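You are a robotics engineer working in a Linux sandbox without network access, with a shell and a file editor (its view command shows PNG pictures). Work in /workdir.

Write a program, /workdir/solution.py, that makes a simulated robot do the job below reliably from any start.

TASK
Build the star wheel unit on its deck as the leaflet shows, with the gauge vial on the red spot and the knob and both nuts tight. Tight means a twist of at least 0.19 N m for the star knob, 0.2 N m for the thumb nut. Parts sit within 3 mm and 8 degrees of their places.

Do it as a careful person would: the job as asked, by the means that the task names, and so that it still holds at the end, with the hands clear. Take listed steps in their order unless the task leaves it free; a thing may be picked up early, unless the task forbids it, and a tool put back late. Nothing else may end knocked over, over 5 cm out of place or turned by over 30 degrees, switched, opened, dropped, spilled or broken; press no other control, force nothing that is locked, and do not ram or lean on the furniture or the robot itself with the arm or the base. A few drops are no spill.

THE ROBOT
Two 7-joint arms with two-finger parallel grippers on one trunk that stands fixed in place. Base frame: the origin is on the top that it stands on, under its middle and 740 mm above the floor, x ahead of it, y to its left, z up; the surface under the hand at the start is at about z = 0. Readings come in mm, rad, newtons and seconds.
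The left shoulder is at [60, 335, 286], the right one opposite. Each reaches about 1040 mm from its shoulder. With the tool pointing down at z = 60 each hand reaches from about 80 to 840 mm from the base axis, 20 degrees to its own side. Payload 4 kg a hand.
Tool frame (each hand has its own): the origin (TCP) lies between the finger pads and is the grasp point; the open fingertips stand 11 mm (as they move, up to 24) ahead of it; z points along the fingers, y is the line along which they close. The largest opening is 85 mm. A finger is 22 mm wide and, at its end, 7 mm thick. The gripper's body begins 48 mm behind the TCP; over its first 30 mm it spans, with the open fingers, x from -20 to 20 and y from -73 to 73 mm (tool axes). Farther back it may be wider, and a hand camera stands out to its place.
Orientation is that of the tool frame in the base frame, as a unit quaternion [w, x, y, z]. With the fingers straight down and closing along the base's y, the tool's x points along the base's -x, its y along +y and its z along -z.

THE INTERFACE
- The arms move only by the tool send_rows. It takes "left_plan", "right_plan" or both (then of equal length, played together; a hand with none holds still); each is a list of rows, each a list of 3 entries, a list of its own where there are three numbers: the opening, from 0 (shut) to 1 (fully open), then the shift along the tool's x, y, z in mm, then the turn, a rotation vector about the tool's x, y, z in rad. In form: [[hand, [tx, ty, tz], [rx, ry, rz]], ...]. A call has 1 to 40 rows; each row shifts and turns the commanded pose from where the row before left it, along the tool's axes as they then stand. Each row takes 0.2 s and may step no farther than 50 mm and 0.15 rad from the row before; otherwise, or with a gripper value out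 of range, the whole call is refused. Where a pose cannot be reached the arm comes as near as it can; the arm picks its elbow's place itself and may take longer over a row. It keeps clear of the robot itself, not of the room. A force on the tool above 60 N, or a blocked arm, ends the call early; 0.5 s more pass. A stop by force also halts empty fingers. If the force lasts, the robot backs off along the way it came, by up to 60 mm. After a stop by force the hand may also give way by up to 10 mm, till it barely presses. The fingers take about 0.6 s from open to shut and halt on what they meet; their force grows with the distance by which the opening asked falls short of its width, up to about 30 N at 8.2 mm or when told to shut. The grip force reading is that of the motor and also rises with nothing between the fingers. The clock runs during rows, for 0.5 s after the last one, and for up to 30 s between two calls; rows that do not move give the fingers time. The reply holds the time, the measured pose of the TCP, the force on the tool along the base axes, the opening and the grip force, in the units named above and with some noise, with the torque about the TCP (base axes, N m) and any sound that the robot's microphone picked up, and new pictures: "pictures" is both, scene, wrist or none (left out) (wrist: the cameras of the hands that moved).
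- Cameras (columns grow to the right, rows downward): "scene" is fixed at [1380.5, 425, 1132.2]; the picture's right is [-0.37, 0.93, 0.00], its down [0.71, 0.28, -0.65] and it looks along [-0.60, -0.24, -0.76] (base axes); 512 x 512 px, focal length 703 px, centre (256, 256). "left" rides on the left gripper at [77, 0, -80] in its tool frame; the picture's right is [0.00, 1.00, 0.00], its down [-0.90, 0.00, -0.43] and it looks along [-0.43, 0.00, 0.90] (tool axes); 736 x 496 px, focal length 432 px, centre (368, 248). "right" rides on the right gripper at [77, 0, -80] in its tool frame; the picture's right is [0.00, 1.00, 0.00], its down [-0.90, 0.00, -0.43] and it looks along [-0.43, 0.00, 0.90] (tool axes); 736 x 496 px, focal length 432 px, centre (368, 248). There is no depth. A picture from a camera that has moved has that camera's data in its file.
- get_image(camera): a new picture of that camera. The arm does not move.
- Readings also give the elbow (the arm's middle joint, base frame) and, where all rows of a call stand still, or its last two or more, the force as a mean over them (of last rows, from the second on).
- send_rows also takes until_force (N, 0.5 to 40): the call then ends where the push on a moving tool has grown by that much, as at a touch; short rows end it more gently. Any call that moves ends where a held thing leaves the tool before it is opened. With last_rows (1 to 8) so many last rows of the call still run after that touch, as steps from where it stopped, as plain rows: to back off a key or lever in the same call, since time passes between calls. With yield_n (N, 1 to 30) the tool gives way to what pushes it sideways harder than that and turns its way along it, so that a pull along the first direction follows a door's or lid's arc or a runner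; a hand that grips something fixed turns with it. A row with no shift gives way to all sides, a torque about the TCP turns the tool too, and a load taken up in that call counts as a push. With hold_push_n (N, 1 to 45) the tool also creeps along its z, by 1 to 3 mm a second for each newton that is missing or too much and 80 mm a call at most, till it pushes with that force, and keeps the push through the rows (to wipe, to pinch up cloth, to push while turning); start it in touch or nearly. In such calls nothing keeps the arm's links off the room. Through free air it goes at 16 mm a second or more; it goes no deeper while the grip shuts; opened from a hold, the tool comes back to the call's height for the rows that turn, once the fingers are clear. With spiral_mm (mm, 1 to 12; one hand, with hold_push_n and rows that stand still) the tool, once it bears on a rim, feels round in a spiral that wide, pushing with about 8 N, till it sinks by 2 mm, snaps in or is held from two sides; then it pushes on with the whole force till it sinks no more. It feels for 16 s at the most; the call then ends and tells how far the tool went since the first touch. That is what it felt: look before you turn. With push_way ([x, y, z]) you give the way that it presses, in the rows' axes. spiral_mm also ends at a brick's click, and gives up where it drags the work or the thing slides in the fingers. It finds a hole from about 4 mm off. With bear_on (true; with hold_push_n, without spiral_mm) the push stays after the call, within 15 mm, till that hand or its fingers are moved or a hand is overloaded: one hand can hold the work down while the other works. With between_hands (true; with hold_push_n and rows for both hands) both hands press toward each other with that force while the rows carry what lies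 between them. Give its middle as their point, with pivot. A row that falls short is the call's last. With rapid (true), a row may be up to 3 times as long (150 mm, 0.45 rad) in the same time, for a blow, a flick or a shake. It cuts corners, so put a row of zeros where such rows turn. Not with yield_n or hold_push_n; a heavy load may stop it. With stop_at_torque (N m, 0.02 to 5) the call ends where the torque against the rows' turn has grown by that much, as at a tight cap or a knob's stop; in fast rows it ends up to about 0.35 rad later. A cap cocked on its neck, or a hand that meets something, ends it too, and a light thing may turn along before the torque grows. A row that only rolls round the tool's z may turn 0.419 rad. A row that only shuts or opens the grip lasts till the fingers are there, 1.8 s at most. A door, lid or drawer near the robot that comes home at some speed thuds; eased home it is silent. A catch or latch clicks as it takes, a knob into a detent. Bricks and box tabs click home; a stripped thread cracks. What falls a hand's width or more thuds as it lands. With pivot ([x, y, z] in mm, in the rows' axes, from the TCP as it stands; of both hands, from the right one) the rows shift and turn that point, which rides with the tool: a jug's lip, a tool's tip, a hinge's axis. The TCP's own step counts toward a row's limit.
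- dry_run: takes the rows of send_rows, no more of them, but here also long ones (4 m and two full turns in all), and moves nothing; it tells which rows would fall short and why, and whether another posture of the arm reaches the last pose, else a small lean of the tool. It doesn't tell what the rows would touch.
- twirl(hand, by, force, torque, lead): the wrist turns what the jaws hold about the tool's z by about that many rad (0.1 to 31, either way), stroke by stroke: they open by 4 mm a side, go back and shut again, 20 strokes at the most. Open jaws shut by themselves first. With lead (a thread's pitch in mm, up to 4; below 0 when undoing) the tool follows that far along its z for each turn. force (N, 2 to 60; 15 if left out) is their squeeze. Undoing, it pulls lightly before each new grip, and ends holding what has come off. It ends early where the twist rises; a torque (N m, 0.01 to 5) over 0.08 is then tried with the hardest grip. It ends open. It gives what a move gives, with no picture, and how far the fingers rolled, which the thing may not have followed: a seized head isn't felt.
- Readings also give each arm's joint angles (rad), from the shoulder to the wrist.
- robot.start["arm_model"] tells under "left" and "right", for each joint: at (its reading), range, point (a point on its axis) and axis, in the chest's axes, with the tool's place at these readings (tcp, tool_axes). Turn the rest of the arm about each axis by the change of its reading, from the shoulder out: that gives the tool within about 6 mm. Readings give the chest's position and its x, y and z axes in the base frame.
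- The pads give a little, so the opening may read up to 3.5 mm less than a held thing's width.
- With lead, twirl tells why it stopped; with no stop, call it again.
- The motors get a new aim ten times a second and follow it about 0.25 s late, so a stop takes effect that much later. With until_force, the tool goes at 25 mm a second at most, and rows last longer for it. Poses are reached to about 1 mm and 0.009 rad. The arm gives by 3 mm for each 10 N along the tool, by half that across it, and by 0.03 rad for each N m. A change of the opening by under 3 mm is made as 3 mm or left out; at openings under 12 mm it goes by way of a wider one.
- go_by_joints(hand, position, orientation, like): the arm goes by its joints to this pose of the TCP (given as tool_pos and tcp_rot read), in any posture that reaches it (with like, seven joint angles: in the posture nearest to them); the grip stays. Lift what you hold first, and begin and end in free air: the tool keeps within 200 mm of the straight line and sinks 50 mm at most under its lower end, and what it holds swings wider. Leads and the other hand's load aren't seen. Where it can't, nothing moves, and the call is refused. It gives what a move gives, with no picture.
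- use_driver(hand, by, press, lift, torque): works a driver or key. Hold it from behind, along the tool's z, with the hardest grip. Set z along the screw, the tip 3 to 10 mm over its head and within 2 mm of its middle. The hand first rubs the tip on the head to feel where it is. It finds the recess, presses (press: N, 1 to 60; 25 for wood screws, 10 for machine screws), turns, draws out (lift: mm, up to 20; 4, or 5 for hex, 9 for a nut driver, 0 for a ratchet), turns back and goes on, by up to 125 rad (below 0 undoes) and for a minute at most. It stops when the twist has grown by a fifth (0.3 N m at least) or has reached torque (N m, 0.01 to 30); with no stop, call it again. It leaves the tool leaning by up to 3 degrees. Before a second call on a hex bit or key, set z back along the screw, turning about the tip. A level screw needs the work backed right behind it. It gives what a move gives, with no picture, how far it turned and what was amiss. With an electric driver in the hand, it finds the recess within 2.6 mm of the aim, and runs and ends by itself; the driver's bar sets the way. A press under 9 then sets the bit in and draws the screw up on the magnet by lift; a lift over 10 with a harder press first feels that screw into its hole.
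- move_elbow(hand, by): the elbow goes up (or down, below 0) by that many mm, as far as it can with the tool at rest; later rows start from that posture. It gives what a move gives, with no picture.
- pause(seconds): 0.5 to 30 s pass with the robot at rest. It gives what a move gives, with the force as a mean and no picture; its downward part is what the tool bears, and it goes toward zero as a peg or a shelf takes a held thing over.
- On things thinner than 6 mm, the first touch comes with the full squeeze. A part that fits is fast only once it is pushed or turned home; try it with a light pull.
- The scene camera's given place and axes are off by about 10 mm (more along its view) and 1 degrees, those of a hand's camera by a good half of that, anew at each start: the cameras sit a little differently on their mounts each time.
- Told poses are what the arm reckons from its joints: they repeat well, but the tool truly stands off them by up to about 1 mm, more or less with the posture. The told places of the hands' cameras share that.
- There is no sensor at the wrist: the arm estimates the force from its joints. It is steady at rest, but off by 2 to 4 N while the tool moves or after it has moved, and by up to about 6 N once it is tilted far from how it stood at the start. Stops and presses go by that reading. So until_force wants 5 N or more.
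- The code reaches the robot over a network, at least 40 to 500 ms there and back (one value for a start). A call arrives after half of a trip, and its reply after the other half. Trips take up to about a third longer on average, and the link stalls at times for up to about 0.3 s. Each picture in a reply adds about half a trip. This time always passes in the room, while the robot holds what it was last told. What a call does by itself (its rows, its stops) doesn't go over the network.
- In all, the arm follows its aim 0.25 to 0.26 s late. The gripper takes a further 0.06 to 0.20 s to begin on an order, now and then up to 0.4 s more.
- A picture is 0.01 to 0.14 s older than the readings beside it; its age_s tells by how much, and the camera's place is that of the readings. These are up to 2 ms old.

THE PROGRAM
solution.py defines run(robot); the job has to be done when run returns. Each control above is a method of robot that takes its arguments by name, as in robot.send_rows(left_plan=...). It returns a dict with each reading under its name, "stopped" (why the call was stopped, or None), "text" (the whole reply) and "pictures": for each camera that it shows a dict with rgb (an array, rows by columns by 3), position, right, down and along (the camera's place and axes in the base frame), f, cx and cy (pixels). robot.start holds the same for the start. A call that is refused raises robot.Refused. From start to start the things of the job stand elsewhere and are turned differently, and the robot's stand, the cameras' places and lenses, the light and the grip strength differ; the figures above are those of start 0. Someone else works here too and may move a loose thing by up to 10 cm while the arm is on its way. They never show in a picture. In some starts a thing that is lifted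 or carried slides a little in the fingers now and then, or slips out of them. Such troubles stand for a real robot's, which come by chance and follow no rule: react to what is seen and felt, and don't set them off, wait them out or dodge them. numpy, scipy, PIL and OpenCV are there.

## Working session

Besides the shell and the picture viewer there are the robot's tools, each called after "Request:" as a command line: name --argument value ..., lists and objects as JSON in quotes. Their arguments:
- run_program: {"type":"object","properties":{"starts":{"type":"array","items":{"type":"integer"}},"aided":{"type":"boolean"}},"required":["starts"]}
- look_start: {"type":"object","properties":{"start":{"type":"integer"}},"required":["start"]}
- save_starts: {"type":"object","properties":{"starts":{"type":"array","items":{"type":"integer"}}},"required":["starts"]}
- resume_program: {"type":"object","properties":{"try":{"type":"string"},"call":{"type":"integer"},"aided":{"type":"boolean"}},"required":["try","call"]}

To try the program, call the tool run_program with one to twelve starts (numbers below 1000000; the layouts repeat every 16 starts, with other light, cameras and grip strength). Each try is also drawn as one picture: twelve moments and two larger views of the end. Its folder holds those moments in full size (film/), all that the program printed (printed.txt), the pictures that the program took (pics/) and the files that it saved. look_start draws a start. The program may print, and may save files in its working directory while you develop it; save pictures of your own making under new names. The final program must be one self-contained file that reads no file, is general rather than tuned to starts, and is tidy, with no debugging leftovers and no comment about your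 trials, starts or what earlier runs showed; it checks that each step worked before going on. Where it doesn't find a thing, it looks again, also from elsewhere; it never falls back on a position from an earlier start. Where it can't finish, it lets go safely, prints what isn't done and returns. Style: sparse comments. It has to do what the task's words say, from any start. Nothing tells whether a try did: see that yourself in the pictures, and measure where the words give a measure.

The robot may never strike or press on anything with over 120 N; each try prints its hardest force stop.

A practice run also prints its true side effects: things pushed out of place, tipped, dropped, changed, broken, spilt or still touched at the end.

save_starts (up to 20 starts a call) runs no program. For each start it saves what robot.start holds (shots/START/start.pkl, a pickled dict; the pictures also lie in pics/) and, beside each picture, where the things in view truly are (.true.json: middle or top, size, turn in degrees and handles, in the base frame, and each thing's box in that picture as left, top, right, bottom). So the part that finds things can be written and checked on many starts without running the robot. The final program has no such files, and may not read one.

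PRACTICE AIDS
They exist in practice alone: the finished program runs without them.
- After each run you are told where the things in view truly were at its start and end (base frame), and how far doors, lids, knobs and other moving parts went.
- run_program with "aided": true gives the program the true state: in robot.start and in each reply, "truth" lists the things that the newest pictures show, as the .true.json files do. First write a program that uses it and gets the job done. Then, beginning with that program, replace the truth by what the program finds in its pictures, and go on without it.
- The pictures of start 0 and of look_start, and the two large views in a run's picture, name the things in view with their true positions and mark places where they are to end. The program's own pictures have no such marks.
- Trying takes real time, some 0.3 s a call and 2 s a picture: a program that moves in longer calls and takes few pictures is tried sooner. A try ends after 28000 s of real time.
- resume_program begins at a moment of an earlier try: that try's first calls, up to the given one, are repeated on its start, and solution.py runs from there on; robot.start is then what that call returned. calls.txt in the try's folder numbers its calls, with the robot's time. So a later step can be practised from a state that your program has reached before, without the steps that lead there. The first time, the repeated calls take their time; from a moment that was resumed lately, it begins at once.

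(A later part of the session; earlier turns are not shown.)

```bash
cd /workdir; cat src/b_view.py
```

```text
# ---------------------------------------------------------------- pictures

def camera_pose(picture):
    u, _, v = np.linalg.svd(np.array([picture["right"], picture["down"], picture["along"]]).T)
    return frame(picture["position"], u @ v)


def sample(image, pixels):
    shape = pixels.shape[:-1]
    grid = pixels.reshape(shape[0], -1, 2).astype(np.float32)
    values = cv2.remap(image, grid, None, cv2.INTER_LINEAR, borderMode=cv2.BORDER_REPLICATE)
    return values.reshape(shape + image.shape[2:])


class View:
    def __init__(self, picture, tool=None, mount=None, opening=85.0):
        self.image = cv2.GaussianBlur(np.asarray(picture["rgb"], np.float32), (0, 0), 0.6)
        self.f = picture["f"]
        self.centre = np.array([picture["cx"], picture["cy"]]) - 0.5
        self.pose = camera_pose(picture) if tool is None else tool @ mount
        self.tool, self.opening = tool, opening
        self.open = np.ones(self.image.shape[:2], np.uint8)
        self.unmask()
        self.grey = np.maximum(np.median(self.image[::4, ::4][self.open[::4, ::4] > 0], 0), 5)

    @property
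    def eye(self):
        return self.pose[:3, 3]

    def unmask(self):
        """Marks all as open to view but the border and the fingers."""
        self.open[:] = 0
        self.fields = {}
        self.open[3:-3, 3:-3] = 1
        if self.tool is not None:
            tip, half = tip_ahead(self.opening), self.opening / 2
            for side in (-1, 1):
                for wide, inner, outer, front, back in ((11, 0, 7, 2, 44), (8, 5, 13, 10, 49), (17, -10, 36, 40, 64)):
                    box = [(x, side * (half + y), tip - z) for x in (-wide, wide)
                           for y in (inner, outer) for z in (front, back)]
                    self.hide(apply(self.tool, box), 4)

    def hide(self, points, border=0):
        ahead = (points - self.eye) @ self.pose[:3, 2]
        points = points + np.clip(25 - ahead, 0, None)[:, None] * self.pose[:3, 2]
        hull = cv2.convexHull(self.project(points).round().astype(np.int32))
        cv2.fillConvexPoly(self.open, hull, 0)
        self.fields = {}
        if border:
            cv2.polylines(self.open, [hull], True, 0, 2 * border)

    def project(self, points, pose=None):
        pose = self.pose if pose is None else pose
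        local = (points - pose[:3, 3]) @ pose[:3, :3]
        return local[..., :2] / np.maximum(local[..., 2:], 1) * self.f + self.centre

    def on_plane(self, pixels, z):
        rays = np.c_[(np.atleast_2d(pixels) - self.centre) / self.f, np.ones(np.size(pixels) // 2)]
        rays = rays @ self.pose[:3, :3].T
        return self.eye + rays * (z - self.eye[2]) / np.minimum(rays[:, 2:], -1e-3)

    def shows(self, pixels):
        rows, columns = self.open.shape
        return self.open[np.clip(pixels[..., 1], 0, rows - 1).round().astype(int),
                         np.clip(pixels[..., 0], 0, columns - 1).round().astype(int)] > 0

    def shrink_for(self, point, size):
        """How many times to shrink the picture for pixels of about that size at point."""
        return max(1, round(size * self.f / np.linalg.norm(point - self.eye)))

    def directions(self, shrink):
        if shrink not in self.fields:
            image, valid = (cv2.resize(layer, None, fx=1 / shrink, fy=1 / shrink, interpolation=cv2.INTER_AREA)
                            for layer in (self.image, self.open))
            self.fields[shrink] = direction_field(image, valid)
        return self.fields[shrink]

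    def plan(self, pose, half, step):
        """The picture as laid onto the x-y plane of pose, and where it is valid."""
        count = int(half / step)
        to_camera = inverse(self.pose) @ pose @ flat(-count * step, -count * step)
        lens = np.array([[self.f, 0, self.centre[0]], [0, self.f, self.centre[1]], [0, 0, 1]])
        warp = lens @ (to_camera[:3, [0, 1, 3]] * (step, step, 1))
        size, flags = (2 * count + 1,) * 2, cv2.WARP_INVERSE_MAP
        image = self.image
        shrink = step * self.f / max(np.linalg.norm(pose[:3, 3] - self.eye), 50)
        if shrink > 1.4:
            image = cv2.GaussianBlur(image, (0, 0), 0.4 * shrink)
        image = cv2.warpPerspective(image, warp, size, flags=flags | cv2.INTER_LINEAR, borderMode=cv2.BORDER_REPLICATE)
        valid = cv2.warpPerspective(self.open, warp, size, flags=flags | cv2.INTER_NEAREST)
        index = np.arange(size[0])
        valid[warp[2, 0] * index + warp[2, 1] * index[:, None] + warp[2, 2] < 20] = 0
        return image, valid


def direction_field(image, valid):
    """The edges' directions as doubled angles, of length near 1 at any clear edge."""
    image = cv2.GaussianBlur(np.sqrt(image + 10), (0, 0), 0.6)
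    gx, gy = cv2.Sobel(image, -1, 1, 0), cv2.Sobel(image, -1, 0, 1)
    total = np.ones((1, 3), np.float32)
    xx, yy, xy = (cv2.transform(a * b, total) for a, b in ((gx, gx), (gy, gy), (gx, gy)))
    grain = np.median((xx + yy)[valid > 0]) if valid.any() else 1.0
    scale = valid / (xx + yy + np.clip(4 * grain, 0.4, 3.0))
    return ((xx - yy) * scale).astype(np.float32), (2 * xy * scale).astype(np.float32)


def match_outline(directions, outline, step, yaws):
    """For each place in a plan, the best agreement with the outline and the yaw that gives it."""
    best = np.full(directions[0].shape, -1, np.float32)
    best_yaw = np.zeros_like(best)
    half = int(np.hypot(*outline[:, :2].T).max() / step) + 2
    for yaw in yaws:
        turn = rot_z(yaw)[:2, :2]
        cells = (outline[:, :2] @ turn.T / step).round().astype(int) + half
        angles = 2 * (np.arctan2(outline[:, 3], outline[:, 2]) + yaw)
        score = 0
        for part, weights in zip(directions, (np.cos(angles), np.sin(angles))):
            kernel = np.zeros((2 * half + 1,) * 2, np.float32)
            np.add.at(kernel, (cells[:, 1], cells[:, 0]), weights / len(outline))
            score = score + cv2.filter2D(part, -1, kernel, borderType=cv2.BORDER_CONSTANT)
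        best_yaw[score > best] = yaw
        best = np.maximum(best, score)
    return best, best_yaw


def best_matches(view, plane, half, step, outline, yaws, count=1, least=0.0, spacing=8):
    """Poses in the plane where the picture shows the outline, the best first, with their scores."""
    margin = np.hypot(*outline[:, :2].T).max()
    image, valid = view.plan(plane, half + margin, step)
    if not valid.any():
        return []
    left, top, columns, rows = cv2.boundingRect(valid)
    shown = np.s_[top:top + rows, left:left + columns]
    score, yaw = np.zeros((2, *valid.shape), np.float32)
    score[shown], yaw[shown] = match_outline(direction_field(image[shown], valid[shown]), outline, step, yaws)
    middle, inner = len(score) // 2, int(half / step)
    window = (slice(middle - inner, middle + inner + 1),) * 2
    score, yaw = score[window].copy(), yaw[window]
    found = []
    while len(found) < count and score.max() > least:
        row, column = np.unravel_index(score.argmax(), score.shape)
        place = flat((column - inner) * step, (row - inner) * step, 0, float(yaw[row, column]))
        found.append((plane @ place, float(score.max())))
        cv2.circle(score, (int(column), int(row)), int(spacing / step), -1, -1)
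    return found


def level_edges(outline, z):
    """Rows of a point and the edge's direction there."""
    zero = np.zeros(len(outline))
    return np.c_[outline[:, :2], zero + z, -outline[:, 3], outline[:, 2], zero]


def find_edges(view, pose, edges, reach):
    """Where the picture has an edge across each model edge: pixels, normals and weights."""
    points = apply(pose, edges[:, :3])
    pixels = view.project(points)
    along = view.project(points + edges[:, 3:] @ pose[:3, :3].T * 0.1) - pixels
    along /= np.linalg.norm(along, axis=1, keepdims=True) + 1e-9
    across = along[:, ::-1] * (1, -1)
    steps = np.arange(-reach - 1.5, reach + 1.51, 0.25)
    line = pixels[:, None] + steps[:, None] * across[:, None]
    profile = np.sqrt(sum(sample(view.image, line + k * along[:, None]) for k in (-1, 0, 1)) / 3 + 10)
    slope = np.linalg.norm(profile[:, 6:] - profile[:, :-6], axis=2)
    steps = steps[3:-3]
    peaks = (slope >= np.roll(slope, 1, 1)) & (slope >= np.roll(slope, -1, 1)) & (np.abs(steps) <= reach)
    rated = slope * peaks * (1 - 0.5 * (steps / reach) ** 2)
    index = rated.argmax(1)
    strength = (slope * peaks)[np.arange(len(edges)), index]
    near = np.clip(slope - 0.7 * strength[:, None], 0, None) * (np.abs(steps - steps[index, None]) < 0.8)
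    found = pixels + across * ((near * steps).sum(1) / (near.sum(1) + 1e-9))[:, None]
    seen = view.shows(pixels) & view.shows(found)
    return found, across, seen * np.clip((strength - 0.15) / 0.5, 0, 1), seen


def blobs(mask, least_area):
    count, labels, stats, centres = cv2.connectedComponentsWithStats(mask.astype(np.uint8))
    return [(centres[i], stats[i, cv2.CC_STAT_AREA]) for i in range(1, count) if stats[i, cv2.CC_STAT_AREA] >= least_area]


def redness(colours):
    return (colours[..., 0] - colours[..., 1:].max(-1)) / (colours.max(-1) + 0.2)


# ---------------------------------------------------------------- deck, leaflet and cameras

def find_deck(view, near=None):
    """The deck's pose from its red spot and its outline, with a score."""
    best = None, 0.0
    outline = DECK_EDGES - (*SPOT, 0, 0)
    for pixel, area in blobs((redness(view.image / view.grey) > 0.18) & (view.open > 0), 40):
        spot = view.on_plane(pixel, DECK_TOP)[0]
        size = area * (np.linalg.norm(spot - view.eye) / view.f) ** 2
        if not 250 < size < 1200 or near is not None and np.linalg.norm(spot - apply(near, (*SPOT, 0))) > 50:
            continue
        yaws = np.arange(0, 2 * PI, 0.02) if near is None else yaw_of(near) + np.arange(-0.06, 0.061, 0.01)
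        for pose, score in best_matches(view, flat(*spot), 6, 3.0, outline, yaws):
            if score > best[1]:
                best = flat(*spot, yaw_of(pose)) @ flat(*-SPOT), score
    return best


def find_leaflet(views, deck):
    """The leaflet's pose from the outline of its bright, leaning face, with a score."""
    across, up = np.linspace(-0.95, 0.95, 24) * LEAFLET_HALF, np.linspace(0.03, 0.97, 14)
    slope = np.array([-LEAFLET_RUN, 0, LEAFLET_TOP])
    rim = np.vstack([np.c_[0 * across, across, 0 * across]] +
                    [up[:, None] * slope + (0, side * LEAFLET_HALF, 0) for side in (-1, 1)])
    inward = np.vstack([np.tile(slope / np.linalg.norm(slope), (24, 1))] +
                       [np.tile((0, -side, 0), (14, 1)) for side in (-1, 1)])
    best = None, 0.0
    for view in views:
        light = cv2.GaussianBlur(np.log(view.image.mean(2) + 10), (0, 0), 1.0)
        places = np.mgrid[-380:-90:4, -300:301:6, 0:1].reshape(3, -1).T
        for yaw in np.arange(-0.15, 0.151, 0.025):
            inner, outer = (view.project(apply(deck, places[:, None] + (rim + k * inward) @ rot_z(yaw).T - DECK_TOP * UP))
                            for k in (5, -5))
            step = np.clip(sample(light, inner) - sample(light, outer), -0.2, 0.35) * view.shows(outer) * view.shows(inner)
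            score = step.mean(1) / 0.35
            if score.max() > best[1]:
                best = deck @ flat(*places[score.argmax(), :2], -DECK_TOP, yaw), score.max()
    return best


def calibrate(told_mount, views, sightings):
    """The camera's true seat on its hand and the deck's pose, from views of the deck."""
    edges = np.vstack([level_edges(DECK_EDGES, -0.95), level_edges(SPOT_EDGES, 0), level_edges(LABEL_EDGES, 0)])
    corners = np.array([(*SPOT, 0), (0, 60, 0), (0, -60, 0)])
    first = sightings[0][1]

    def unpack(x):
        return told_mount @ twist(x[:6] * (1, 1, 1, 0.005, 0.005, 0.005)), first @ flat(*x[6:9], x[9] * 0.005)

    def solve(errors, x):
        def total(x):
            priors = np.r_[x[:6] / 15, (unpack(x)[1][2, 3] - DECK_TOP) / 1.5]
            return np.r_[errors(*unpack(x)), priors]
        return least_squares(total, x, loss="soft_l1", f_scale=0.4).x

    marks = [(view, view.project(apply(pose, corners))) for view, pose in sightings]
    x = solve(lambda mount, deck: np.concatenate([
        ((view.project(apply(deck, corners), view.tool @ mount) - pixels) * ((1,), (0.3,), (0.3,))).ravel()
        for view, pixels in marks]), np.zeros(10))
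    for reach in (7, 4, 2.5, 2):
        mount, deck = unpack(x)
        found = []
        for view in views:
            view.pose = view.tool @ mount
            view.unmask()
            found.append((view, *find_edges(view, deck, edges, reach)))

        def errors(mount, deck):
            points = apply(deck, edges[:, :3])
            return np.concatenate([((view.project(points, view.tool @ mount) - pixels) * across).sum(1) * weight
                                   for view, pixels, across, weight, _ in found])
        x = solve(errors, x)
    clear = np.concatenate([item[3] for item in found]) > 0.5
    agreeing = np.abs(errors(*unpack(x))[clear]) < 0.8
    return *unpack(x), agreeing.sum() / max(sum(item[4].sum() for item in found), 300)
```

```bash
cd /workdir; cat src/c_parts.py
```

```text
# ---------------------------------------------------------------- finding the parts

ON_BENCH = (4, 4, 0.05, 0.0005, 0.0005, 0.08)
ON_SEAT = (0.5, 0.5, 2.5, 0.01, 0.01, 0.03)
ANYHOW = (4, 4, 4, 0.15, 0.15, 0.1)


def hidden_by(cylinders, points, eye):
    """Whether the upright cylinders stand between each point and the eye."""
    rays = eye - points
    rays /= np.linalg.norm(rays, axis=1, keepdims=True)
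    x, y, z = (points[:, None] + rays[:, None] * np.arange(2.0, 110, 3)[:, None]).T[..., None]
    cx, cy, radius, bottom, top = np.array(cylinders, float).T
    return (((x - cx) ** 2 + (y - cy) ** 2 < radius ** 2) & (z > bottom) & (z < top)).any((0, 2))


def hole_edges(kind):
    return np.vstack([level_edges(hole, kind.height - 0.6) for hole in kind.holes] or [np.zeros((0, 6))])


def visible_edges(kind, pose, eye):
    """The edges of a part that can be seen from eye, in the part's frame."""
    eye = apply(inverse(pose), eye)
    rows = [hole_edges(kind)]
    for outline, bottom, top, flare in kind.layers:
        facing = ((eye[:2] - outline[:, :2]) * outline[:, 2:]).sum(1) > 0
        wide = np.c_[outline[:, :2] + flare * outline[:, 2:], outline[:, 2:]]
        rows += [level_edges(outline[facing | (eye[2] > top)], top),
                 level_edges(wide[facing | (eye[2] < bottom)][::2], bottom)]
        radii = np.hypot(*wide[:, :2].T)
        if np.ptp(radii) < 0.01 and np.hypot(*eye[:2]) > 2 * radii[0]:
            for side in (-1, 1):
                angle = np.arctan2(eye[1], eye[0]) + side * np.arccos(radii[0] / np.hypot(*eye[:2]))
                rows.append([(*polar(radii[0], angle), z, 0, 0, 1) for z in np.arange(bottom + 2, top - 1, 2.5)])
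    edges = np.vstack(rows)
    return edges[~hidden_by(np.array(kind.solids) + (0, 0, -2, 0.8, -0.8), edges[:, :3], eye)]


def edge_agreement(view, poses, edges, shrink=1):
    """For each of many poses, how well the edges follow those of the picture, shrunk so many times."""
    cosine, sine = view.directions(shrink)
    pixels, ahead = (view.project(points @ poses[:, :3, :3].transpose(0, 2, 1) + poses[:, None, :3, 3])
                     for points in (edges[:, :3], edges[:, :3] + 0.1 * edges[:, 3:]))
    angles = 2 * np.arctan2(*(ahead - pixels).T[::-1]).T
    pixels = (pixels + 0.5) / shrink - 0.5
    return -(sample(cosine, pixels) * np.cos(angles) + sample(sine, pixels) * np.sin(angles)).mean(1)


def robust_step(misses, start):
    """The numbers near 0 that bring most of the misses to 0, for misses that are about linear near start."""
    first, unit = misses(start), np.eye(len(start))
    slopes = np.array([(misses(start + 0.01 * step) - first) / 0.01 for step in unit]).T
    first, x = first - slopes @ start, start
    for scale in (1.5, 1.0, 0.7, 0.5, 0.5, 0.5, 0.5, 0.5):
        trusted = slopes.T / (1 + ((first + slopes @ x) / scale) ** 2)
        x = np.linalg.solve(trusted @ slopes + 0.36 * unit, -trusted @ first)
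    return x


def fit_part(views, kind, pose, spread=ON_BENCH, axes=None, reaches=(2.5, 1.5, 1.0), blockers=(), edges=None):
    """Draws the part's edges onto those in the pictures; gives the pose and the share of edges that agree.

    The pose may change by about spread (three shifts, three turns) along axes, which are level unless given.
    """
    axes = frame(pose[:3, 3]) if axes is None else axes
    local, x = inverse(axes) @ pose, np.zeros(6)

    def moved(x):
        return axes @ twist(x * spread) @ local

    def misses(x):
        now = moved(x)
        return np.concatenate([((view.project(apply(now, points)) - pixels) * across).sum(1) / blur
                               for view, points, pixels, across, blur in found])

    for reach in reaches:
        found, weights, count, now = [], [], 0, moved(x)
        for view in views:
            shown = visible_edges(kind, now, view.eye) if edges is None else edges
            if len(blockers) and len(shown):
                shown = shown[~hidden_by(blockers, apply(now, shown[:, :3]), view.eye)]
            if len(shown):
                scale = view.f / np.linalg.norm(apply(now, (kind.grip_x, 0, kind.height)) - view.eye)
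                pixels, across, weight, seen = find_edges(view, now, shown, max(2, reach * scale))
                found.append((view, shown[:, :3], pixels, across, max(1, 0.4 * scale)))
                weights.append(weight)
                count += seen.sum()
        if count < 15:
            return pose, 0.0
        weights = np.concatenate(weights)
        x = robust_step(lambda x: misses(x) * weights, x)
    return moved(x), weights[np.abs(misses(x)) < 0.75].sum() / count


def hue_at(view, kind, pose):
    pixels = view.project(apply(pose, np.c_[kind.face, np.full(len(kind.face), kind.layers[0][2])]))
    pixels = pixels[view.shows(pixels)]
    if len(pixels) < 3:
        return None
    colour = np.median(sample(view.image, pixels[None])[0], 0) / view.grey
    red, green, blue = colour / (colour.max() + 0.15)
    tints = {"red": red - max(green, blue) - 0.1, "green": green - max(red, blue), "blue": blue - max(red, green),
             "yellow": min(red, green) - blue, "grey": 0.11}
    return max(tints, key=tints.get)


def turn_to_holes(views, kind, pose):
    """Settles the turn that the outline of a wheel or of the guide leaves open, by its holes."""
    if kind not in (WHITE, BLUE, GUIDE):
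        return pose
    turns = np.linspace(-0.15, 0.15, 61) if kind is GUIDE else (0, PI / 4)
    poses = np.array([pose @ flat(yaw=turn) for turn in turns])
    return poses[np.argmax(sum(edge_agreement(view, poses, hole_edges(kind), view.shrink_for(pose[:3, 3], 0.7))
                               for view in views))]


def sightings(view, kind, centre, half, count=6):
    """Where within half of centre one picture seems to show an upright part of this kind, with scores."""
    if kind is VIAL:
        found = []
        shifts = np.mgrid[-16:16.1:1.0, -16:16.1:1.0, 0:1].reshape(3, -1).T
        for pixel, _ in blobs((redness(view.image / view.grey) > 0.25) & (view.open > 0), 150):
            guess = flat(*view.on_plane(pixel, centre[2] + 45)[0, :2], centre[2])
            if np.abs(guess[:2, 3] - centre[:2]).max() < half + 16:
                poses = np.array([shifted(guess, shift) for shift in shifts])
                scores = edge_agreement(view, poses, visible_edges(kind, guess, view.eye), view.shrink_for(guess[:3, 3], 0.7))
                found.append((poses[scores.argmax()], scores.max()))
        return found
    outline, _, top, _ = kind.layers[0]
    size = np.hypot(*outline[:, :2].T).max()
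    step = 1.0 if size < 30 else 2.0 if size < 100 else 3.0
    if top == kind.height:
        outline = np.vstack([outline, *kind.holes])
    yaws = np.linspace(0, kind.period, 1 + int(kind.period * min(size, 85) / step / 1.4), endpoint=False)
    found = best_matches(view, flat(*centre[:2], centre[2] + top), half, step, outline - (kind.grip_x, 0, 0, 0), yaws, count, 0.2)
    found = [(pose @ flat(-kind.grip_x, 0, -top), score) for pose, score in found]
    return [(pose, score) for pose, score in found if hue_at(view, kind, pose) == kind.hue]


def in_sight(view, kind, pose):
    """The share of the part's top outline that lies open to view."""
    outline, _, top, _ = kind.layers[0]
    return view.shows(view.project(apply(pose, level_edges(outline, top)[:, :3]))).mean()


def rated(views, kind, pose, spread=ON_BENCH):
    """The part fitted to the pictures, with a score from its outline and its holes that is near 1 at best."""
    pose, _ = fit_part(views, kind, pose, spread, reaches=(2.5,) if spread is ON_BENCH else (5, 4, 2.5))
    pose, share = fit_part(views, kind, turn_to_holes(views, kind, pose), spread)
    outline, _, top, _ = kind.layers[0]
    if lean_of(pose) < 0.6:
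        groups = [[level_edges(outline, top)] * len(views), [hole_edges(kind)] * len(views)]
    else:
        groups = [[visible_edges(kind, pose, view.eye) for view in views]]
    agreements = []
    for group in groups:
        seen = [(view, edges[view.shows(view.project(apply(pose, edges[:, :3])))]) for view, edges in zip(views, group)]
        seen = [edge_agreement(view, pose[None], shown, view.shrink_for(pose[:3, 3], 0.7))[0]
                for view, shown in seen if len(shown) > 7]
        agreements += [np.mean(seen)] if seen else []
    return Part(kind, pose, (2 * min(agreements, default=0) + share) / 3)


def find_parts(views, kind, centre, half, exposed=0.7, guesses=()):
    """Upright parts of one kind that the pictures agree on, the surest first."""
    seen = sorted((item for view in views for item in sightings(view, kind, centre, half)), key=lambda item: -item[1])
    parts = []
    for pose in [*guesses, *(pose for pose, score in seen[:12] if score > 0.6 * seen[0][1])]:
        point = apply(pose, (kind.grip_x, 0, 0))
        good = [view for view in views if in_sight(view, kind, pose) > exposed]
        if good and not any(np.linalg.norm(point - part.grip_point) < (6 if part.score > 0.6 else 1.5) for part in parts):
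            parts.append(rated(good, kind, pose))
    distinct = []
    for part in sorted(parts, key=lambda part: -part.score):
        if all(np.linalg.norm(part.grip_point - other.grip_point) > kind.width - 2 for other in distinct):
            distinct.append(part)
    return distinct


def busy_places(view, centre, half, size, count):
    """Where on the level of centre the picture shows the most edges within about size."""
    step = 1.5
    image, valid = view.plan(flat(*centre), half, step)
    if not valid.any():
        return []
    edges = np.hypot(*direction_field(image, cv2.erode(valid, np.ones((3, 3))))) ** 2
    near, wide = (cv2.GaussianBlur(edges, (0, 0), k * size / step) for k in (0.3, 0.9))
    busy, places = near - wide, []
    while len(places) < count and busy.max() > 0.03:
        row, column = np.unravel_index(busy.argmax(), busy.shape)
        places.append(centre + (np.array([column, row, len(busy) // 2]) - len(busy) // 2) * step)
        cv2.circle(busy, (int(column), int(row)), int(0.6 * size / step), 0, -1)
    return places


def find_tumbled(views, kind, centre, half):
    """Parts of one kind that lie on their side or upside down at the level of centre, the surest first."""
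    size = max(kind.width, kind.height)
    steps = np.arange(-0.36 * size, 0.36 * size, 1.4)
    shifts = np.array([flat(x, y) for x in steps for y in steps])
    seen = []
    for view in views:
        for place in busy_places(view, centre + UP * kind.width / 2, half, size, 4):
            matches = []
            for lean in kind.leans:
                turn = 2 * PI if lean < PI else kind.period
                for yaw in np.linspace(0, turn, 1 + int(turn * size / 7), endpoint=False):
                    pose = flat(*place[:2], centre[2], yaw) @ resting(kind, lean)
                    edges = visible_edges(kind, pose, view.eye)
                    scores = edge_agreement(view, shifts @ pose, edges[::1 + len(edges) // 50], view.shrink_for(place, 1.3))
                    matches.append((scores.max(), shifts[scores.argmax()] @ pose))
            seen += sorted(matches, key=lambda match: -match[0])[:4]
    parts = []
    for _, pose in sorted(seen, key=lambda match: -match[0])[:16]:
        good = [view for view in views if in_sight(view, kind, pose) > 0.7]
        parts += [rated(good, kind, pose)] if good else []
    return sorted(parts, key=lambda part: -part.score)


def hide_cylinders(view, cylinders):
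    for x, y, radius, bottom, top in cylinders:
        rim = arc(radius + 2.5, count=12, centre=(x, y))
        view.hide(np.vstack([level_edges(rim, z)[:, :3] for z in (bottom, top)]))


class Hold:
    """A part between the fingers, followed by the edges that it showed when it was gripped."""

    def __init__(self, view, part):
        self.part, self.kind = part, part.kind
        aside = apply(inverse(view.tool), part.grip_point)[1]
        pose, _ = fit_part([view], self.kind, shifted(part.pose, -aside * view.tool[:3, 1] * (1, 1, 0)))
        edges = visible_edges(self.kind, pose, view.eye)
        pixels, _, weight, _ = find_edges(view, pose, edges, 2.5)
        points = apply(pose, edges[:, :3])
        depth = (points - view.eye) @ view.pose[:3, 2:3]
        points += ((pixels - view.project(points)) * depth / view.f) @ view.pose[:3, :2].T
        self.edges = np.c_[apply(inverse(pose), points), edges[:, 3:]][weight > 0.6]
        self.pose = self.first = inverse(view.tool) @ pose
        self.pads = inverse(pose) @ frame(Part(self.kind, pose).pinch, rot_z(heading_and_tilt(view.tool)[0]))

    def update(self, view, blockers=()):
        """Finds how the part lies in the fingers now, and gives the share of its edges that agree."""
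        def fitted(pose, spread, reaches):
            spread = (spread, 0.3, spread, 0.005, 0.015 * spread, 0.015 * spread * (self.kind.period > 0))
            return fit_part([view], self.kind, pose, spread, pose @ self.pads, reaches, blockers, self.edges)

        before = view.tool @ self.pose
        pose, share = fitted(before, 0.25, (0.6, 0.6))
        if share < 0.85 and len(self.edges) > 15:
            axes = before @ self.pads
            slides = np.mgrid[-9:9.1:1.0, -13:4.1:1.0, -0.42:0.43:0.03].reshape(3, -1).T
            poses = np.tile(np.eye(4), (len(slides), 1, 1))
            poses[:, [0, 2], 3] = slides[:, :2]
            poses[:, :3, :3] = Rotation.from_rotvec(slides[:, 2:] * (0, 1, 0)).as_matrix()
            poses = axes @ poses @ inverse(self.pads)
            scores = edge_agreement(view, poses, self.edges[::1 + len(self.edges) // 120], 3)
            scores -= 0.002 * np.linalg.norm(slides * (1, 1, 30), axis=1)
            for start in (before, poses[scores.argmax()]):
                other, other_share = fitted(start, 2.0, (1.5, 1.0, 0.6))
                if other_share > share + 0.08:
                    pose, share = other, other_share
        if share > 0.6:
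            self.pose = inverse(view.tool) @ pose
        return share
```

```bash
cd /workdir; cat src/d_arm.py
```

```text
# ---------------------------------------------------------------- the arms

UPPER_ARM, FOREARM, WRIST_TO_TCP, LINK_RADIUS = 420.8, 314.4, 309.5, 52.0
ELBOW_SWING = 100.0     # for each rad that the wrist turns
FULL_OPENING = 85.0


def between(start, goal, step, turn=0.13):
    """Poses along the straight way from start (left out) to goal."""
    spin = Rotation.from_matrix(start[:3, :3].T @ goal[:3, :3]).as_rotvec()
    way = goal[:3, 3] - start[:3, 3]
    count = int(max(1, np.ceil(np.linalg.norm(way) / step), np.ceil(np.linalg.norm(spin) / turn)))
    return [frame(start[:3, 3] + way * k, start[:3, :3] @ Rotation.from_rotvec(spin * k).as_matrix())
            for k in np.arange(1, count + 1) / count]


class Arm:
    def __init__(self, robot, side):
        self.robot, self.side = robot, side
        self.sign = 1 if side == "left" else -1
        self.shoulder = np.array(robot.start["chest position"]) + (*robot.start["arm_model"][side]["point"][0][:2], 0)
        self.parking = frame(self.shoulder + (470, 0, 165), aim(0, 0.3))
        self.grip = FULL_OPENING
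        self.take(robot.start)
        self.goal = self.pose
        self.mount = inverse(self.pose) @ camera_pose(robot.start["pictures"][side])
        self.deck = self.hold = None

    def take(self, reply):
        self.reply = reply
        w, x, y, z = reply[self.side + "_tcp_rot"]
        self.pose = frame(reply[self.side + "_tool_pos"], Rotation.from_quat([x, y, z, w]).as_matrix())
        self.opening = reply[self.side + "_opening"]
        self.force = np.array(reply.get(self.side + "_mean force", reply[self.side + "_ft_force"]))
        self.joints = np.array(reply[self.side + "_joint angles"])
        self.elbow = np.array(reply[self.side + "_elbow"])
        return reply

    def bearing(self, point):
        return np.arctan2(*(point[:2] - self.shoulder[:2])[::-1])

    def posture(self, pose):
        """Joint angles with the elbow on top, how well they keep off their limits, the elbow and the wrist."""
        wrist = pose[:3, 3] - WRIST_TO_TCP * pose[:3, 2]
        way = wrist - self.shoulder
        length, bearing = np.linalg.norm(way), self.bearing(wrist)
        bend = np.arccos(np.clip((length ** 2 - UPPER_ARM ** 2 - FOREARM ** 2) / (2 * UPPER_ARM * FOREARM), -1, 1))
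        lean = np.arccos(way[2] / length) - np.arctan2(FOREARM * np.sin(bend), UPPER_ARM + FOREARM * np.cos(bend))
        rest = (rot_z(bearing) @ rot_y(lean + bend)).T @ pose[:3, :3] @ rot_z(PI)
        swing, nod = np.arctan2(rest[1, 2], rest[0, 2]), np.arccos(np.clip(rest[2, 2], -1, 1))
        roll = np.arctan2(rest[2, 1], -rest[2, 0])
        joints = np.array([-bearing * self.sign, lean, 0, bend, swing * self.sign, nod, roll * self.sign])
        slack = min(lean - 0.02, (724 - length) / 100, 2.44 - bend, 2.0 - abs(swing), nod - 0.18, 1.95 - nod,
                    2.6 - abs(roll), 2.2 - abs(bearing))
        return joints, slack, self.shoulder + rot_z(bearing) @ rot_y(lean) @ UP * UPPER_ARM, wrist

    def link_spheres(self, pose):
        """Spheres round the links, wider at the elbow, which swings aside as the tool rolls."""
        _, _, elbow, wrist = self.posture(pose)
        along = np.linspace(0, 1, 7)[:, None]
        centres = np.vstack([wrist + along[1:] * (elbow - wrist), elbow + along[1:-2] * (self.shoulder - elbow)])
        return np.c_[centres, LINK_RADIUS + 25 * np.r_[along[1:], 1 - along[1:-2]]]

    def elbow_astray(self):
        return np.linalg.norm(self.elbow - self.posture(self.pose)[2])

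    def centre_elbow(self):
        for _ in range(3):
            if self.elbow_astray() > 25:
                self.take(self.robot.move_elbow(hand=self.side, by=150))

    def go_by_joints(self, pose):
        x, y, z, w = Rotation.from_matrix(pose[:3, :3]).as_quat()
        self.take(self.robot.go_by_joints(hand=self.side, position=pose[:3, 3].tolist(), orientation=[w, x, y, z],
                                          like=self.posture(pose)[0].tolist()))
        self.goal = self.pose

    def follow(self, poses, **options):
        """Sends the poses as rows, and tells whether they all ran."""
        for first in range(0, len(poses), 40):
            rows = []
            for pose in poses[first:first + 40]:
                step = inverse(self.goal) @ pose
                rows.append([float(np.clip(self.grip / FULL_OPENING, 0, 1)), step[:3, 3].tolist(),
                             Rotation.from_matrix(step[:3, :3]).as_rotvec().tolist()])
                self.goal = pose
            reply = self.take(self.robot.send_rows(**{self.side + "_plan": rows}, **options))
            arrived = not reply["stopped"] and np.linalg.norm(self.pose[:3, 3] - self.goal[:3, 3]) < 4.5
            if not arrived:
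                self.goal = self.pose
            if self.hold and self.opening < self.hold.kind.width - 6:
                part, self.hold = self.hold.part, None
                raise part.lose(self.pose[:3, 3], "slipped out of the fingers")
            if not arrived:
                return False
        return True

    def move(self, goal, step=25, **options):
        return self.follow(between(self.goal, goal, step), **options)

    def settle(self, goal, step=25):
        """Moves to goal and takes out what the arm falls short by."""
        arrived = self.move(goal, step)
        for _ in range(3):
            miss = inverse(self.pose) @ goal
            if np.linalg.norm(miss[:3, 3]) < 0.45 and Rotation.from_matrix(miss[:3, :3]).magnitude() < 0.006:
                break
            self.goal = self.pose
            arrived = self.move(goal)
        return arrived

    def feel_in(self):
        """Presses down and feels round in a spiral till the held part sinks in."""
        self.follow([self.goal] * 3, hold_push_n=7, spiral_mm=4, push_way=(-self.goal[2, :3]).tolist())

    def unroll(self):
        """Rolls the tool back to the middle of its range."""
        guess = -1.3 * self.sign * self.joints[6]
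        turn = guess + wrap(-self.sign * self.posture(self.pose)[0][6] - guess)
        return self.follow([self.goal @ flat(yaw=turn * k) for k in np.linspace(0, 1, int(abs(turn) / 0.3) + 2)[1:]])

        self.grip = opening
        self.follow([self.goal])

    def twirl(self, by, force, torque, lead):
        """Turns what stands between the fingers, and tells whether the twist rose to that torque."""
        reply = self.take(self.robot.twirl(hand=self.side, by=by, force=force, torque=torque, lead=lead))
        self.goal, self.grip = self.pose, self.opening
        return "twist" in (reply["stopped"] or "")

    def shape(self):
        """Spheres round the hand and what it holds."""
        if self.hold:
            return np.vstack([hand_spheres(self.opening), load_spheres(self.hold.kind, self.hold.pose)])
        return np.vstack([hand_spheres(self.opening), hand_spheres(self.grip)])

    def look(self):
        self.follow([self.goal], pictures="wrist")
        return View(self.reply["pictures"][self.side], self.pose, self.mount, self.opening)


class Room:
    """What is known to stand around, and ways through it for one arm while the other is parked."""

    def __init__(self, arms):
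        self.arms = arms
        self.deck = self.leaflet = self.ground = None
        self.parts = []

    def posts(self):
        """The shaft and the studs, as upright cylinders."""
        if self.deck is None:
            return []
        shaft = self.deck[:2, 3]
        return ([(*shaft, 11, 0, DECK_TOP + 66), (*shaft, 5, 0, DECK_TOP + SHAFT_TOP)] +
                [(*apply(self.deck, (*stud, 0))[:2], 5, 0, DECK_TOP + STUD_TOP) for stud in STUDS])

    def cylinders(self, leave_out, wary=False):
        rows = [(0, 0, 75, 0, 900), (-60, 0, 90, 0, 900)] + [(*arm.shoulder[:2], 52, 0, 240) for arm in self.arms]
        rows += self.posts()
        for part in self.parts:
            if part not in leave_out:
                rows += list(part.cylinders())
                if wary and part.kind is VIAL and not part.fitted:
                    rows.append((*part.pose[:2, 3], 115, 0, VIAL.height))
        return np.array(rows, float)

    def blockers(self, part):
        """What may hide the part from a camera."""
        return self.cylinders([part])[4:] + (0, 0, -1, 1, -1)

    def part_on(self, seat):
        return next((part for part in self.parts if part.fitted and part.kind is seat.kind
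                     and apart(part.pose, self.deck @ seat.pose) < 10), None)

    def over_deck(self, point):
        x, y, _ = apply(inverse(self.deck), point)
        return DECK_BOX[0] < x < DECK_BOX[1] and DECK_BOX[2] < y < DECK_BOX[3]

    def off_wall(self, points):
        """The least distance to the wall, which stands behind the leaflet and behind both shoulders."""
        if self.leaflet is None:
            return np.full(np.shape(points)[:-1], 1000.0)
        to_leaflet = inverse(self.leaflet)
        behind = max([LEAFLET_DEPTH + 30] + [100 - apply(to_leaflet, arm.shoulder)[0] for arm in self.arms])
        return apply(to_leaflet, points)[..., 0] + behind

    def gaps(self, spheres, arm, leave_out=(), wary=False):
        """For each sphere, the distance to the nearest thing above the bench."""
        centres, radii = spheres[:, :3], spheres[:, 3]
        posts = self.cylinders(leave_out, wary)
        out = np.hypot(centres[:, :1] - posts[:, 0], centres[:, 1:2] - posts[:, 1]) - posts[:, 2]
        over = np.maximum(centres[:, 2:] - posts[:, 4], posts[:, 3] - centres[:, 2:])
        gaps = [(np.hypot(np.maximum(out, 0), np.maximum(over, 0)) + np.minimum(np.maximum(out, over), 0)).min(1)]
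        if self.deck is not None:
            x, y, z = apply(inverse(self.deck), centres).T
            out = [np.maximum(DECK_BOX[0] - x, x - DECK_BOX[1]), np.abs(y) - DECK_BOX[3], z]
            gaps.append(np.linalg.norm(np.maximum(out, 0), axis=0))
        if self.leaflet is not None:
            x, y, z = apply(inverse(self.leaflet), centres).T
            face = (x * LEAFLET_TOP + z * LEAFLET_RUN) / np.hypot(LEAFLET_TOP, LEAFLET_RUN)
            out = [np.maximum(face, z - LEAFLET_TOP), np.abs(y) - LEAFLET_HALF]
            gaps += [np.linalg.norm(np.maximum(out, 0), axis=0) - 6, self.off_wall(centres)]
        for other in self.arms:
            if other is not arm:
                hand = hand_spheres(FULL_OPENING)[::3]
                body = np.vstack([np.c_[apply(other.parking, hand[:, :3]), hand[:, 3] + 25],
                                  other.link_spheres(other.parking)])
                gaps.append((np.linalg.norm(centres[:, None] - body[:, :3], axis=2) - body[:, 3] - 20).min(1))
        return np.min(gaps, 0) - radii

    def clearance(self, arm, poses, shape, leave_out=(), wary=False, floor=False):
        """The least gap round the arm and its shape at these poses; far below 0 where one is out of reach."""
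        spheres = []
        for pose in poses:
            if arm.posture(pose)[1] < 0:
                return -1000.0
            spheres += [np.c_[apply(pose, shape[:, :3]), shape[:, 3]], arm.link_spheres(pose)]
        spheres = np.vstack(spheres)
        gap = self.gaps(spheres, arm, leave_out, wary).min()
        return min(gap, (spheres[:, 2] - spheres[:, 3]).min() - 30) if floor else gap

    def route(self, arm, start, goal, shape, leave_out=()):
        """Legs of a clear way from start to goal: up, round the shoulder, and down. None if there is none."""
        def cylindrical(pose):
            heading, tilt = heading_and_tilt(pose)
            bearing = arm.bearing(pose[:3, 3])
            return np.array([bearing, np.hypot(*(pose[:2, 3] - arm.shoulder[:2])), pose[2, 3], wrap(heading - bearing), tilt])

        def cartesian(bearing, radius, z, turn, tilt):
            return frame((*(arm.shoulder[:2] + polar(radius, bearing)), z), aim(bearing + turn, tilt))

        def swing(a, b, bow):
            one, two = cylindrical(a), cylindrical(b)
            spans = np.abs(two - one) * (max(one[1], two[1]), 1, 1, 200, 200)
            count = int(np.hypot(np.linalg.norm(spans), 2 * bow) / 28) + 1
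            return [cartesian(*(one + k * (two - one) + (0, bow * np.sin(PI * k), 0, 0, 0)))
                    for k in np.arange(1, count) / count] + [b]

        ends = min(4, *(self.clearance(arm, [pose], shape, leave_out) - 1 for pose in (start, goal)))
        best, best_gap = None, 1.5
        for wary in (True, False):
            for bow in (0, -70, 70, -150):
                for height in (0, *range(60, 200, 15), *range(200, 460, 40)):
                    if 0 < height <= min(start[2, 3], goal[2, 3]):
                        continue
                    a, b = (shifted(pose, UP * max(0, height - pose[2, 3])) for pose in (start, goal))
                    legs = [between(start, a, 30), swing(a, b, bow), between(b, goal, 25)]
                    gap = self.clearance(arm, legs[1], shape, leave_out, wary, floor=True)
                    if gap > best_gap and self.clearance(arm, legs[0] + legs[2], shape, leave_out) >= ends:
                        best, best_gap = legs, gap + 0.5
                        if gap >= 14:
                            return legs
        return best

    def viewpoint(self, arm, target, distance, turns=(0, 0.5, -0.5, 1, -1, 1.6, -1.6), tilts=(0.45, 0.25, 0.65, 0, 0.85, -0.2)):
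        """A clear pose of the tool from which its camera looks at target; None if there is none."""
        shape = hand_spheres(FULL_OPENING)
        for tilt in tilts:
            for turn in turns:
                axes = frame(rotation=aim(arm.bearing(target) + turn, tilt))
                camera = axes @ arm.mount
                pose = shifted(axes, target - distance * camera[:3, 2] - camera[:3, 3])
                if self.clearance(arm, [pose], shape, floor=True) > 20:
                    return pose
        return None


# ---------------------------------------------------------------- grasps

TILTS = (0, 0.26, -0.26, 0.5, -0.5, 0.7, 0.85, 0.97, 1.08)
SIDES = {GUIDE: (PI / 2, PI), KNOB: (0, PI / 7)}        # first heading that suits the outline, and the step to the next
KEYED = {GUIDE: 2 * PI, WHITE: PI / 2, BLUE: PI / 2}    # turn between the ways in which the part fits
LIFT = 40.0


def grasp_pose(kind, point, heading, tilt):
    """The tool's pose for holding a part whose grip point stands at point."""
    axes = aim(heading, tilt)
    side = 1 if tilt >= 0 else -1
    corner = axes @ (-11 * side, 0, tip_ahead(kind.width))
    inward = rot_z(heading)[:, 0] * side * 11 * max(0, 1 - abs(tilt) / 0.6)
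    return frame(point + UP * kind.grip_z - inward - corner, axes)


def load_spheres(kind, held):
    """Points over the underside and round the top of a part in the hand, as spheres."""
    points = []
    for x, y, radius, bottom, top in kind.solids:
        for r in np.arange(radius, 0, -14):
            rim = arc(r, count=max(4, int(r / 2.5)), centre=(x, y))[:, :2]
            points += [np.c_[rim, np.full(len(rim), z)] for z in ((bottom, top) if r == radius else (bottom,))]
    points = apply(held, np.vstack(points))
    return np.c_[points, np.zeros(len(points))]


@dataclass(eq=False)
class Seat:
    """A place for a part, in the deck's frame, and the height from which it is lowered there."""
    kind: Kind
    pose: np.ndarray
    entry: float
    on_bench: bool = False

    @property
    def rise(self):
        return self.entry - self.pose[2, 3]


def seats_in_order():
    def on_shaft(kind, z):
        return [Seat(kind, flat(z=z), SHAFT_TOP)]

    def on_studs(kind, z):
        return [Seat(kind, flat(*stud, z), STUD_TOP) for stud in STUDS]

    return [on_shaft(COLLAR, 0), on_shaft(WHITE, 10), on_shaft(SPACER, 32), on_shaft(BLUE, 46), on_studs(SLEEVE, 0),
            [Seat(GUIDE, flat(z=22), STUD_TOP)], on_studs(NUT, 34), [Seat(VIAL, flat(*SPOT), 56)],
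            on_shaft(DISC, 68), on_shaft(KNOB, 78)]


@dataclass
class Plan:
    arm: Arm
    part: Part
    seat: Seat
    heading: float
    tilt: float
    spare: float            # by how much the opening exceeds the part's width
    cost: float = 0
    target: np.ndarray = None

    def grasp(self):
        """The tool's pose on the part as it now stands."""
        kind, heading = self.part.kind, self.heading
        if kind in SIDES:
            first, step = SIDES[kind]
            heading += wrap(yaw_of(self.part.pose) + first - heading, step)
        return grasp_pose(kind, self.part.grip_point, heading, self.tilt)

    def hover(self):
        return shifted(self.grasp(), UP * (self.part.kind.height - self.part.kind.grip_z + 22))


class Planner:
    """Chooses the hand and the grasp that take a part to a place."""

    def __init__(self, room):
        self.room = room

    def strain(self, arm, poses, opening, part, least, ample):
        """How unwelcome these poses are, by their gaps and joint limits; infinite if they won't do."""
        slack = min(arm.posture(pose)[1] for pose in poses)
        shape = hand_spheres(opening)
        low = apply(poses[0], shape[:, :3])[:, 2] - shape[:, 3]
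        if slack < 0 or low[shape[:, 3] > 8].min() < 9 + least:
            return np.inf
        gap = self.room.clearance(arm, poses, shape, [part])
        if gap < least:
            return np.inf
        joints, _, elbow, _ = arm.posture(poses[0])
        cramped = max(0, 1 - self.room.off_wall(elbow) / 400)
        return 2 * max(0, 1 - gap / ample) + 3 * max(0, 0.25 - slack) + 0.1 * joints[6] ** 2 + 2 * cramped

    def pick_strain(self, plan, least=1.0):
        poses = [plan.grasp(), plan.hover(), shifted(plan.grasp(), UP * LIFT)]
        strain = self.strain(plan.arm, poses, plan.part.kind.width + plan.spare, plan.part, least, 14)
        return strain + max(1.6 * plan.tilt, -3.5 * plan.tilt)

    def place_strain(self, arm, part, held, seat, target, least):
        release = target @ inverse(held)
        poses = [shifted(release, UP * z) for z in (3, 3 + seat.rise / 2, seat.rise + 12)]
        if seat.on_bench:
            load = load_spheres(part.kind, target)
            if self.room.gaps(load, arm, [part]).min() < 22:
                return np.inf
        elif part.kind.pitch:
            if self.room.off_wall(arm.posture(release)[2]) < LINK_RADIUS + 2.2 * ELBOW_SWING:
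                return np.inf
            poses += [poses[0] @ flat(yaw=turn) for turn in (-0.8, 0.8)]
        return self.strain(arm, poses, part.kind.width + 7, part, least, 14 if seat.on_bench else 5)

    def placing(self, arm, part, held, seat, least=1.0):
        """The least strain of letting go of a part so held at its seat, and the part's pose there."""
        home = arm.deck @ seat.pose
        if part.kind in KEYED and not seat.on_bench:
            targets = [home @ flat(yaw=turn) for turn in np.arange(0, 6, KEYED[part.kind])]
        else:
            turned = heading_and_tilt(inverse(held))[0]
            targets = [home @ flat(yaw=k * PI / 12 - turned) @ flat(-part.kind.grip_x) for k in range(24)]
        return min(((self.place_strain(arm, part, held, seat, target, least), target) for target in targets),
                   key=lambda item: item[0])

    def grasps(self, arm, part, seat, spare):
        kind = part.kind
        tilts = (0,) if kind.pitch and not seat.on_bench else TILTS[:3] if kind is GUIDE else TILTS
        first, step = SIDES.get(kind, (arm.bearing(part.grip_point) - yaw_of(part.pose), PI / 12))
        plans = [Plan(arm, part, seat, yaw_of(part.pose) + first + turn, tilt, spare)
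                 for tilt in tilts for turn in np.arange(0, 6.2, step)]
        for plan in plans:
            plan.cost = self.pick_strain(plan)
        return [plan for plan in plans if np.isfinite(plan.cost)]

    def direct(self, part, seat, spare=16):
        """The best plan that takes the part straight to the seat, or None."""
        best, known = None, {}
        for plan in sorted((plan for arm in self.room.arms for plan in self.grasps(arm, part, seat, spare)),
                           key=lambda plan: plan.cost):
            if best and plan.cost >= best.cost:
                break
            held = inverse(plan.grasp()) @ part.pose
            key = plan.arm, plan.tilt, plan.heading if part.kind.period else 0
            if key not in known:
                known[key] = self.placing(plan.arm, part, held, seat)
            strain, plan.target = known[key]
            plan.cost += strain
            if plan.cost < (best.cost if best else np.inf):
                best = plan
        return best

    def free_seats(self, kind):
        """Places on the bench within the ground that the parts took up, the freest and nearest to the deck first."""
        room = self.room
        places = np.mgrid[-300:301:40, -440:441:40].reshape(2, -1).T.astype(float)
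        points = apply(room.deck, np.c_[places, np.full(len(places), -DECK_TOP)])
        inside = np.array([cv2.pointPolygonTest(room.ground, point[:2], True) > 0 for point in points])
        gaps = room.gaps(np.c_[points, np.full(len(points), kind.solids[0][2])], None)
        merit = np.minimum(gaps, 70) - 0.1 * np.hypot(*places.T)
        return [Seat(kind, flat(*places[i], -DECK_TOP), 15 - DECK_TOP, on_bench=True)
                for i in np.argsort(-merit) if inside[i] and gaps[i] > 25]

    def relay(self, part, seat, spare):
        """A plan that puts the part down where a hand can take it on to its seat, or None."""
        for stop in self.free_seats(part.kind)[:12]:
            plan = self.direct(part, stop, spare)
            if plan and self.direct(Part(part.kind, plan.target), seat):
                return plan
        return None

    def choose(self, seats):
        """The plan for the first of these seats, with the part that suits it best."""
        parts = [part for part in self.room.parts if part.kind is seats[0].kind and not part.fitted]
        options = [[(part, self.direct(part, seat)) for part, seat in zip(order, seats)] for order in permutations(parts)]
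        part, plan = min(options, key=lambda option: sum(plan.cost if plan else 20 for _, plan in option))[0]
        seat = seats[0]
        plan = plan or self.direct(part, seat, 8) or self.relay(part, seat, 16) or self.relay(part, seat, 8)
        if plan is None:
            raise Trouble("no hand can take the %s to its place" % part.kind.name)
        return plan
```

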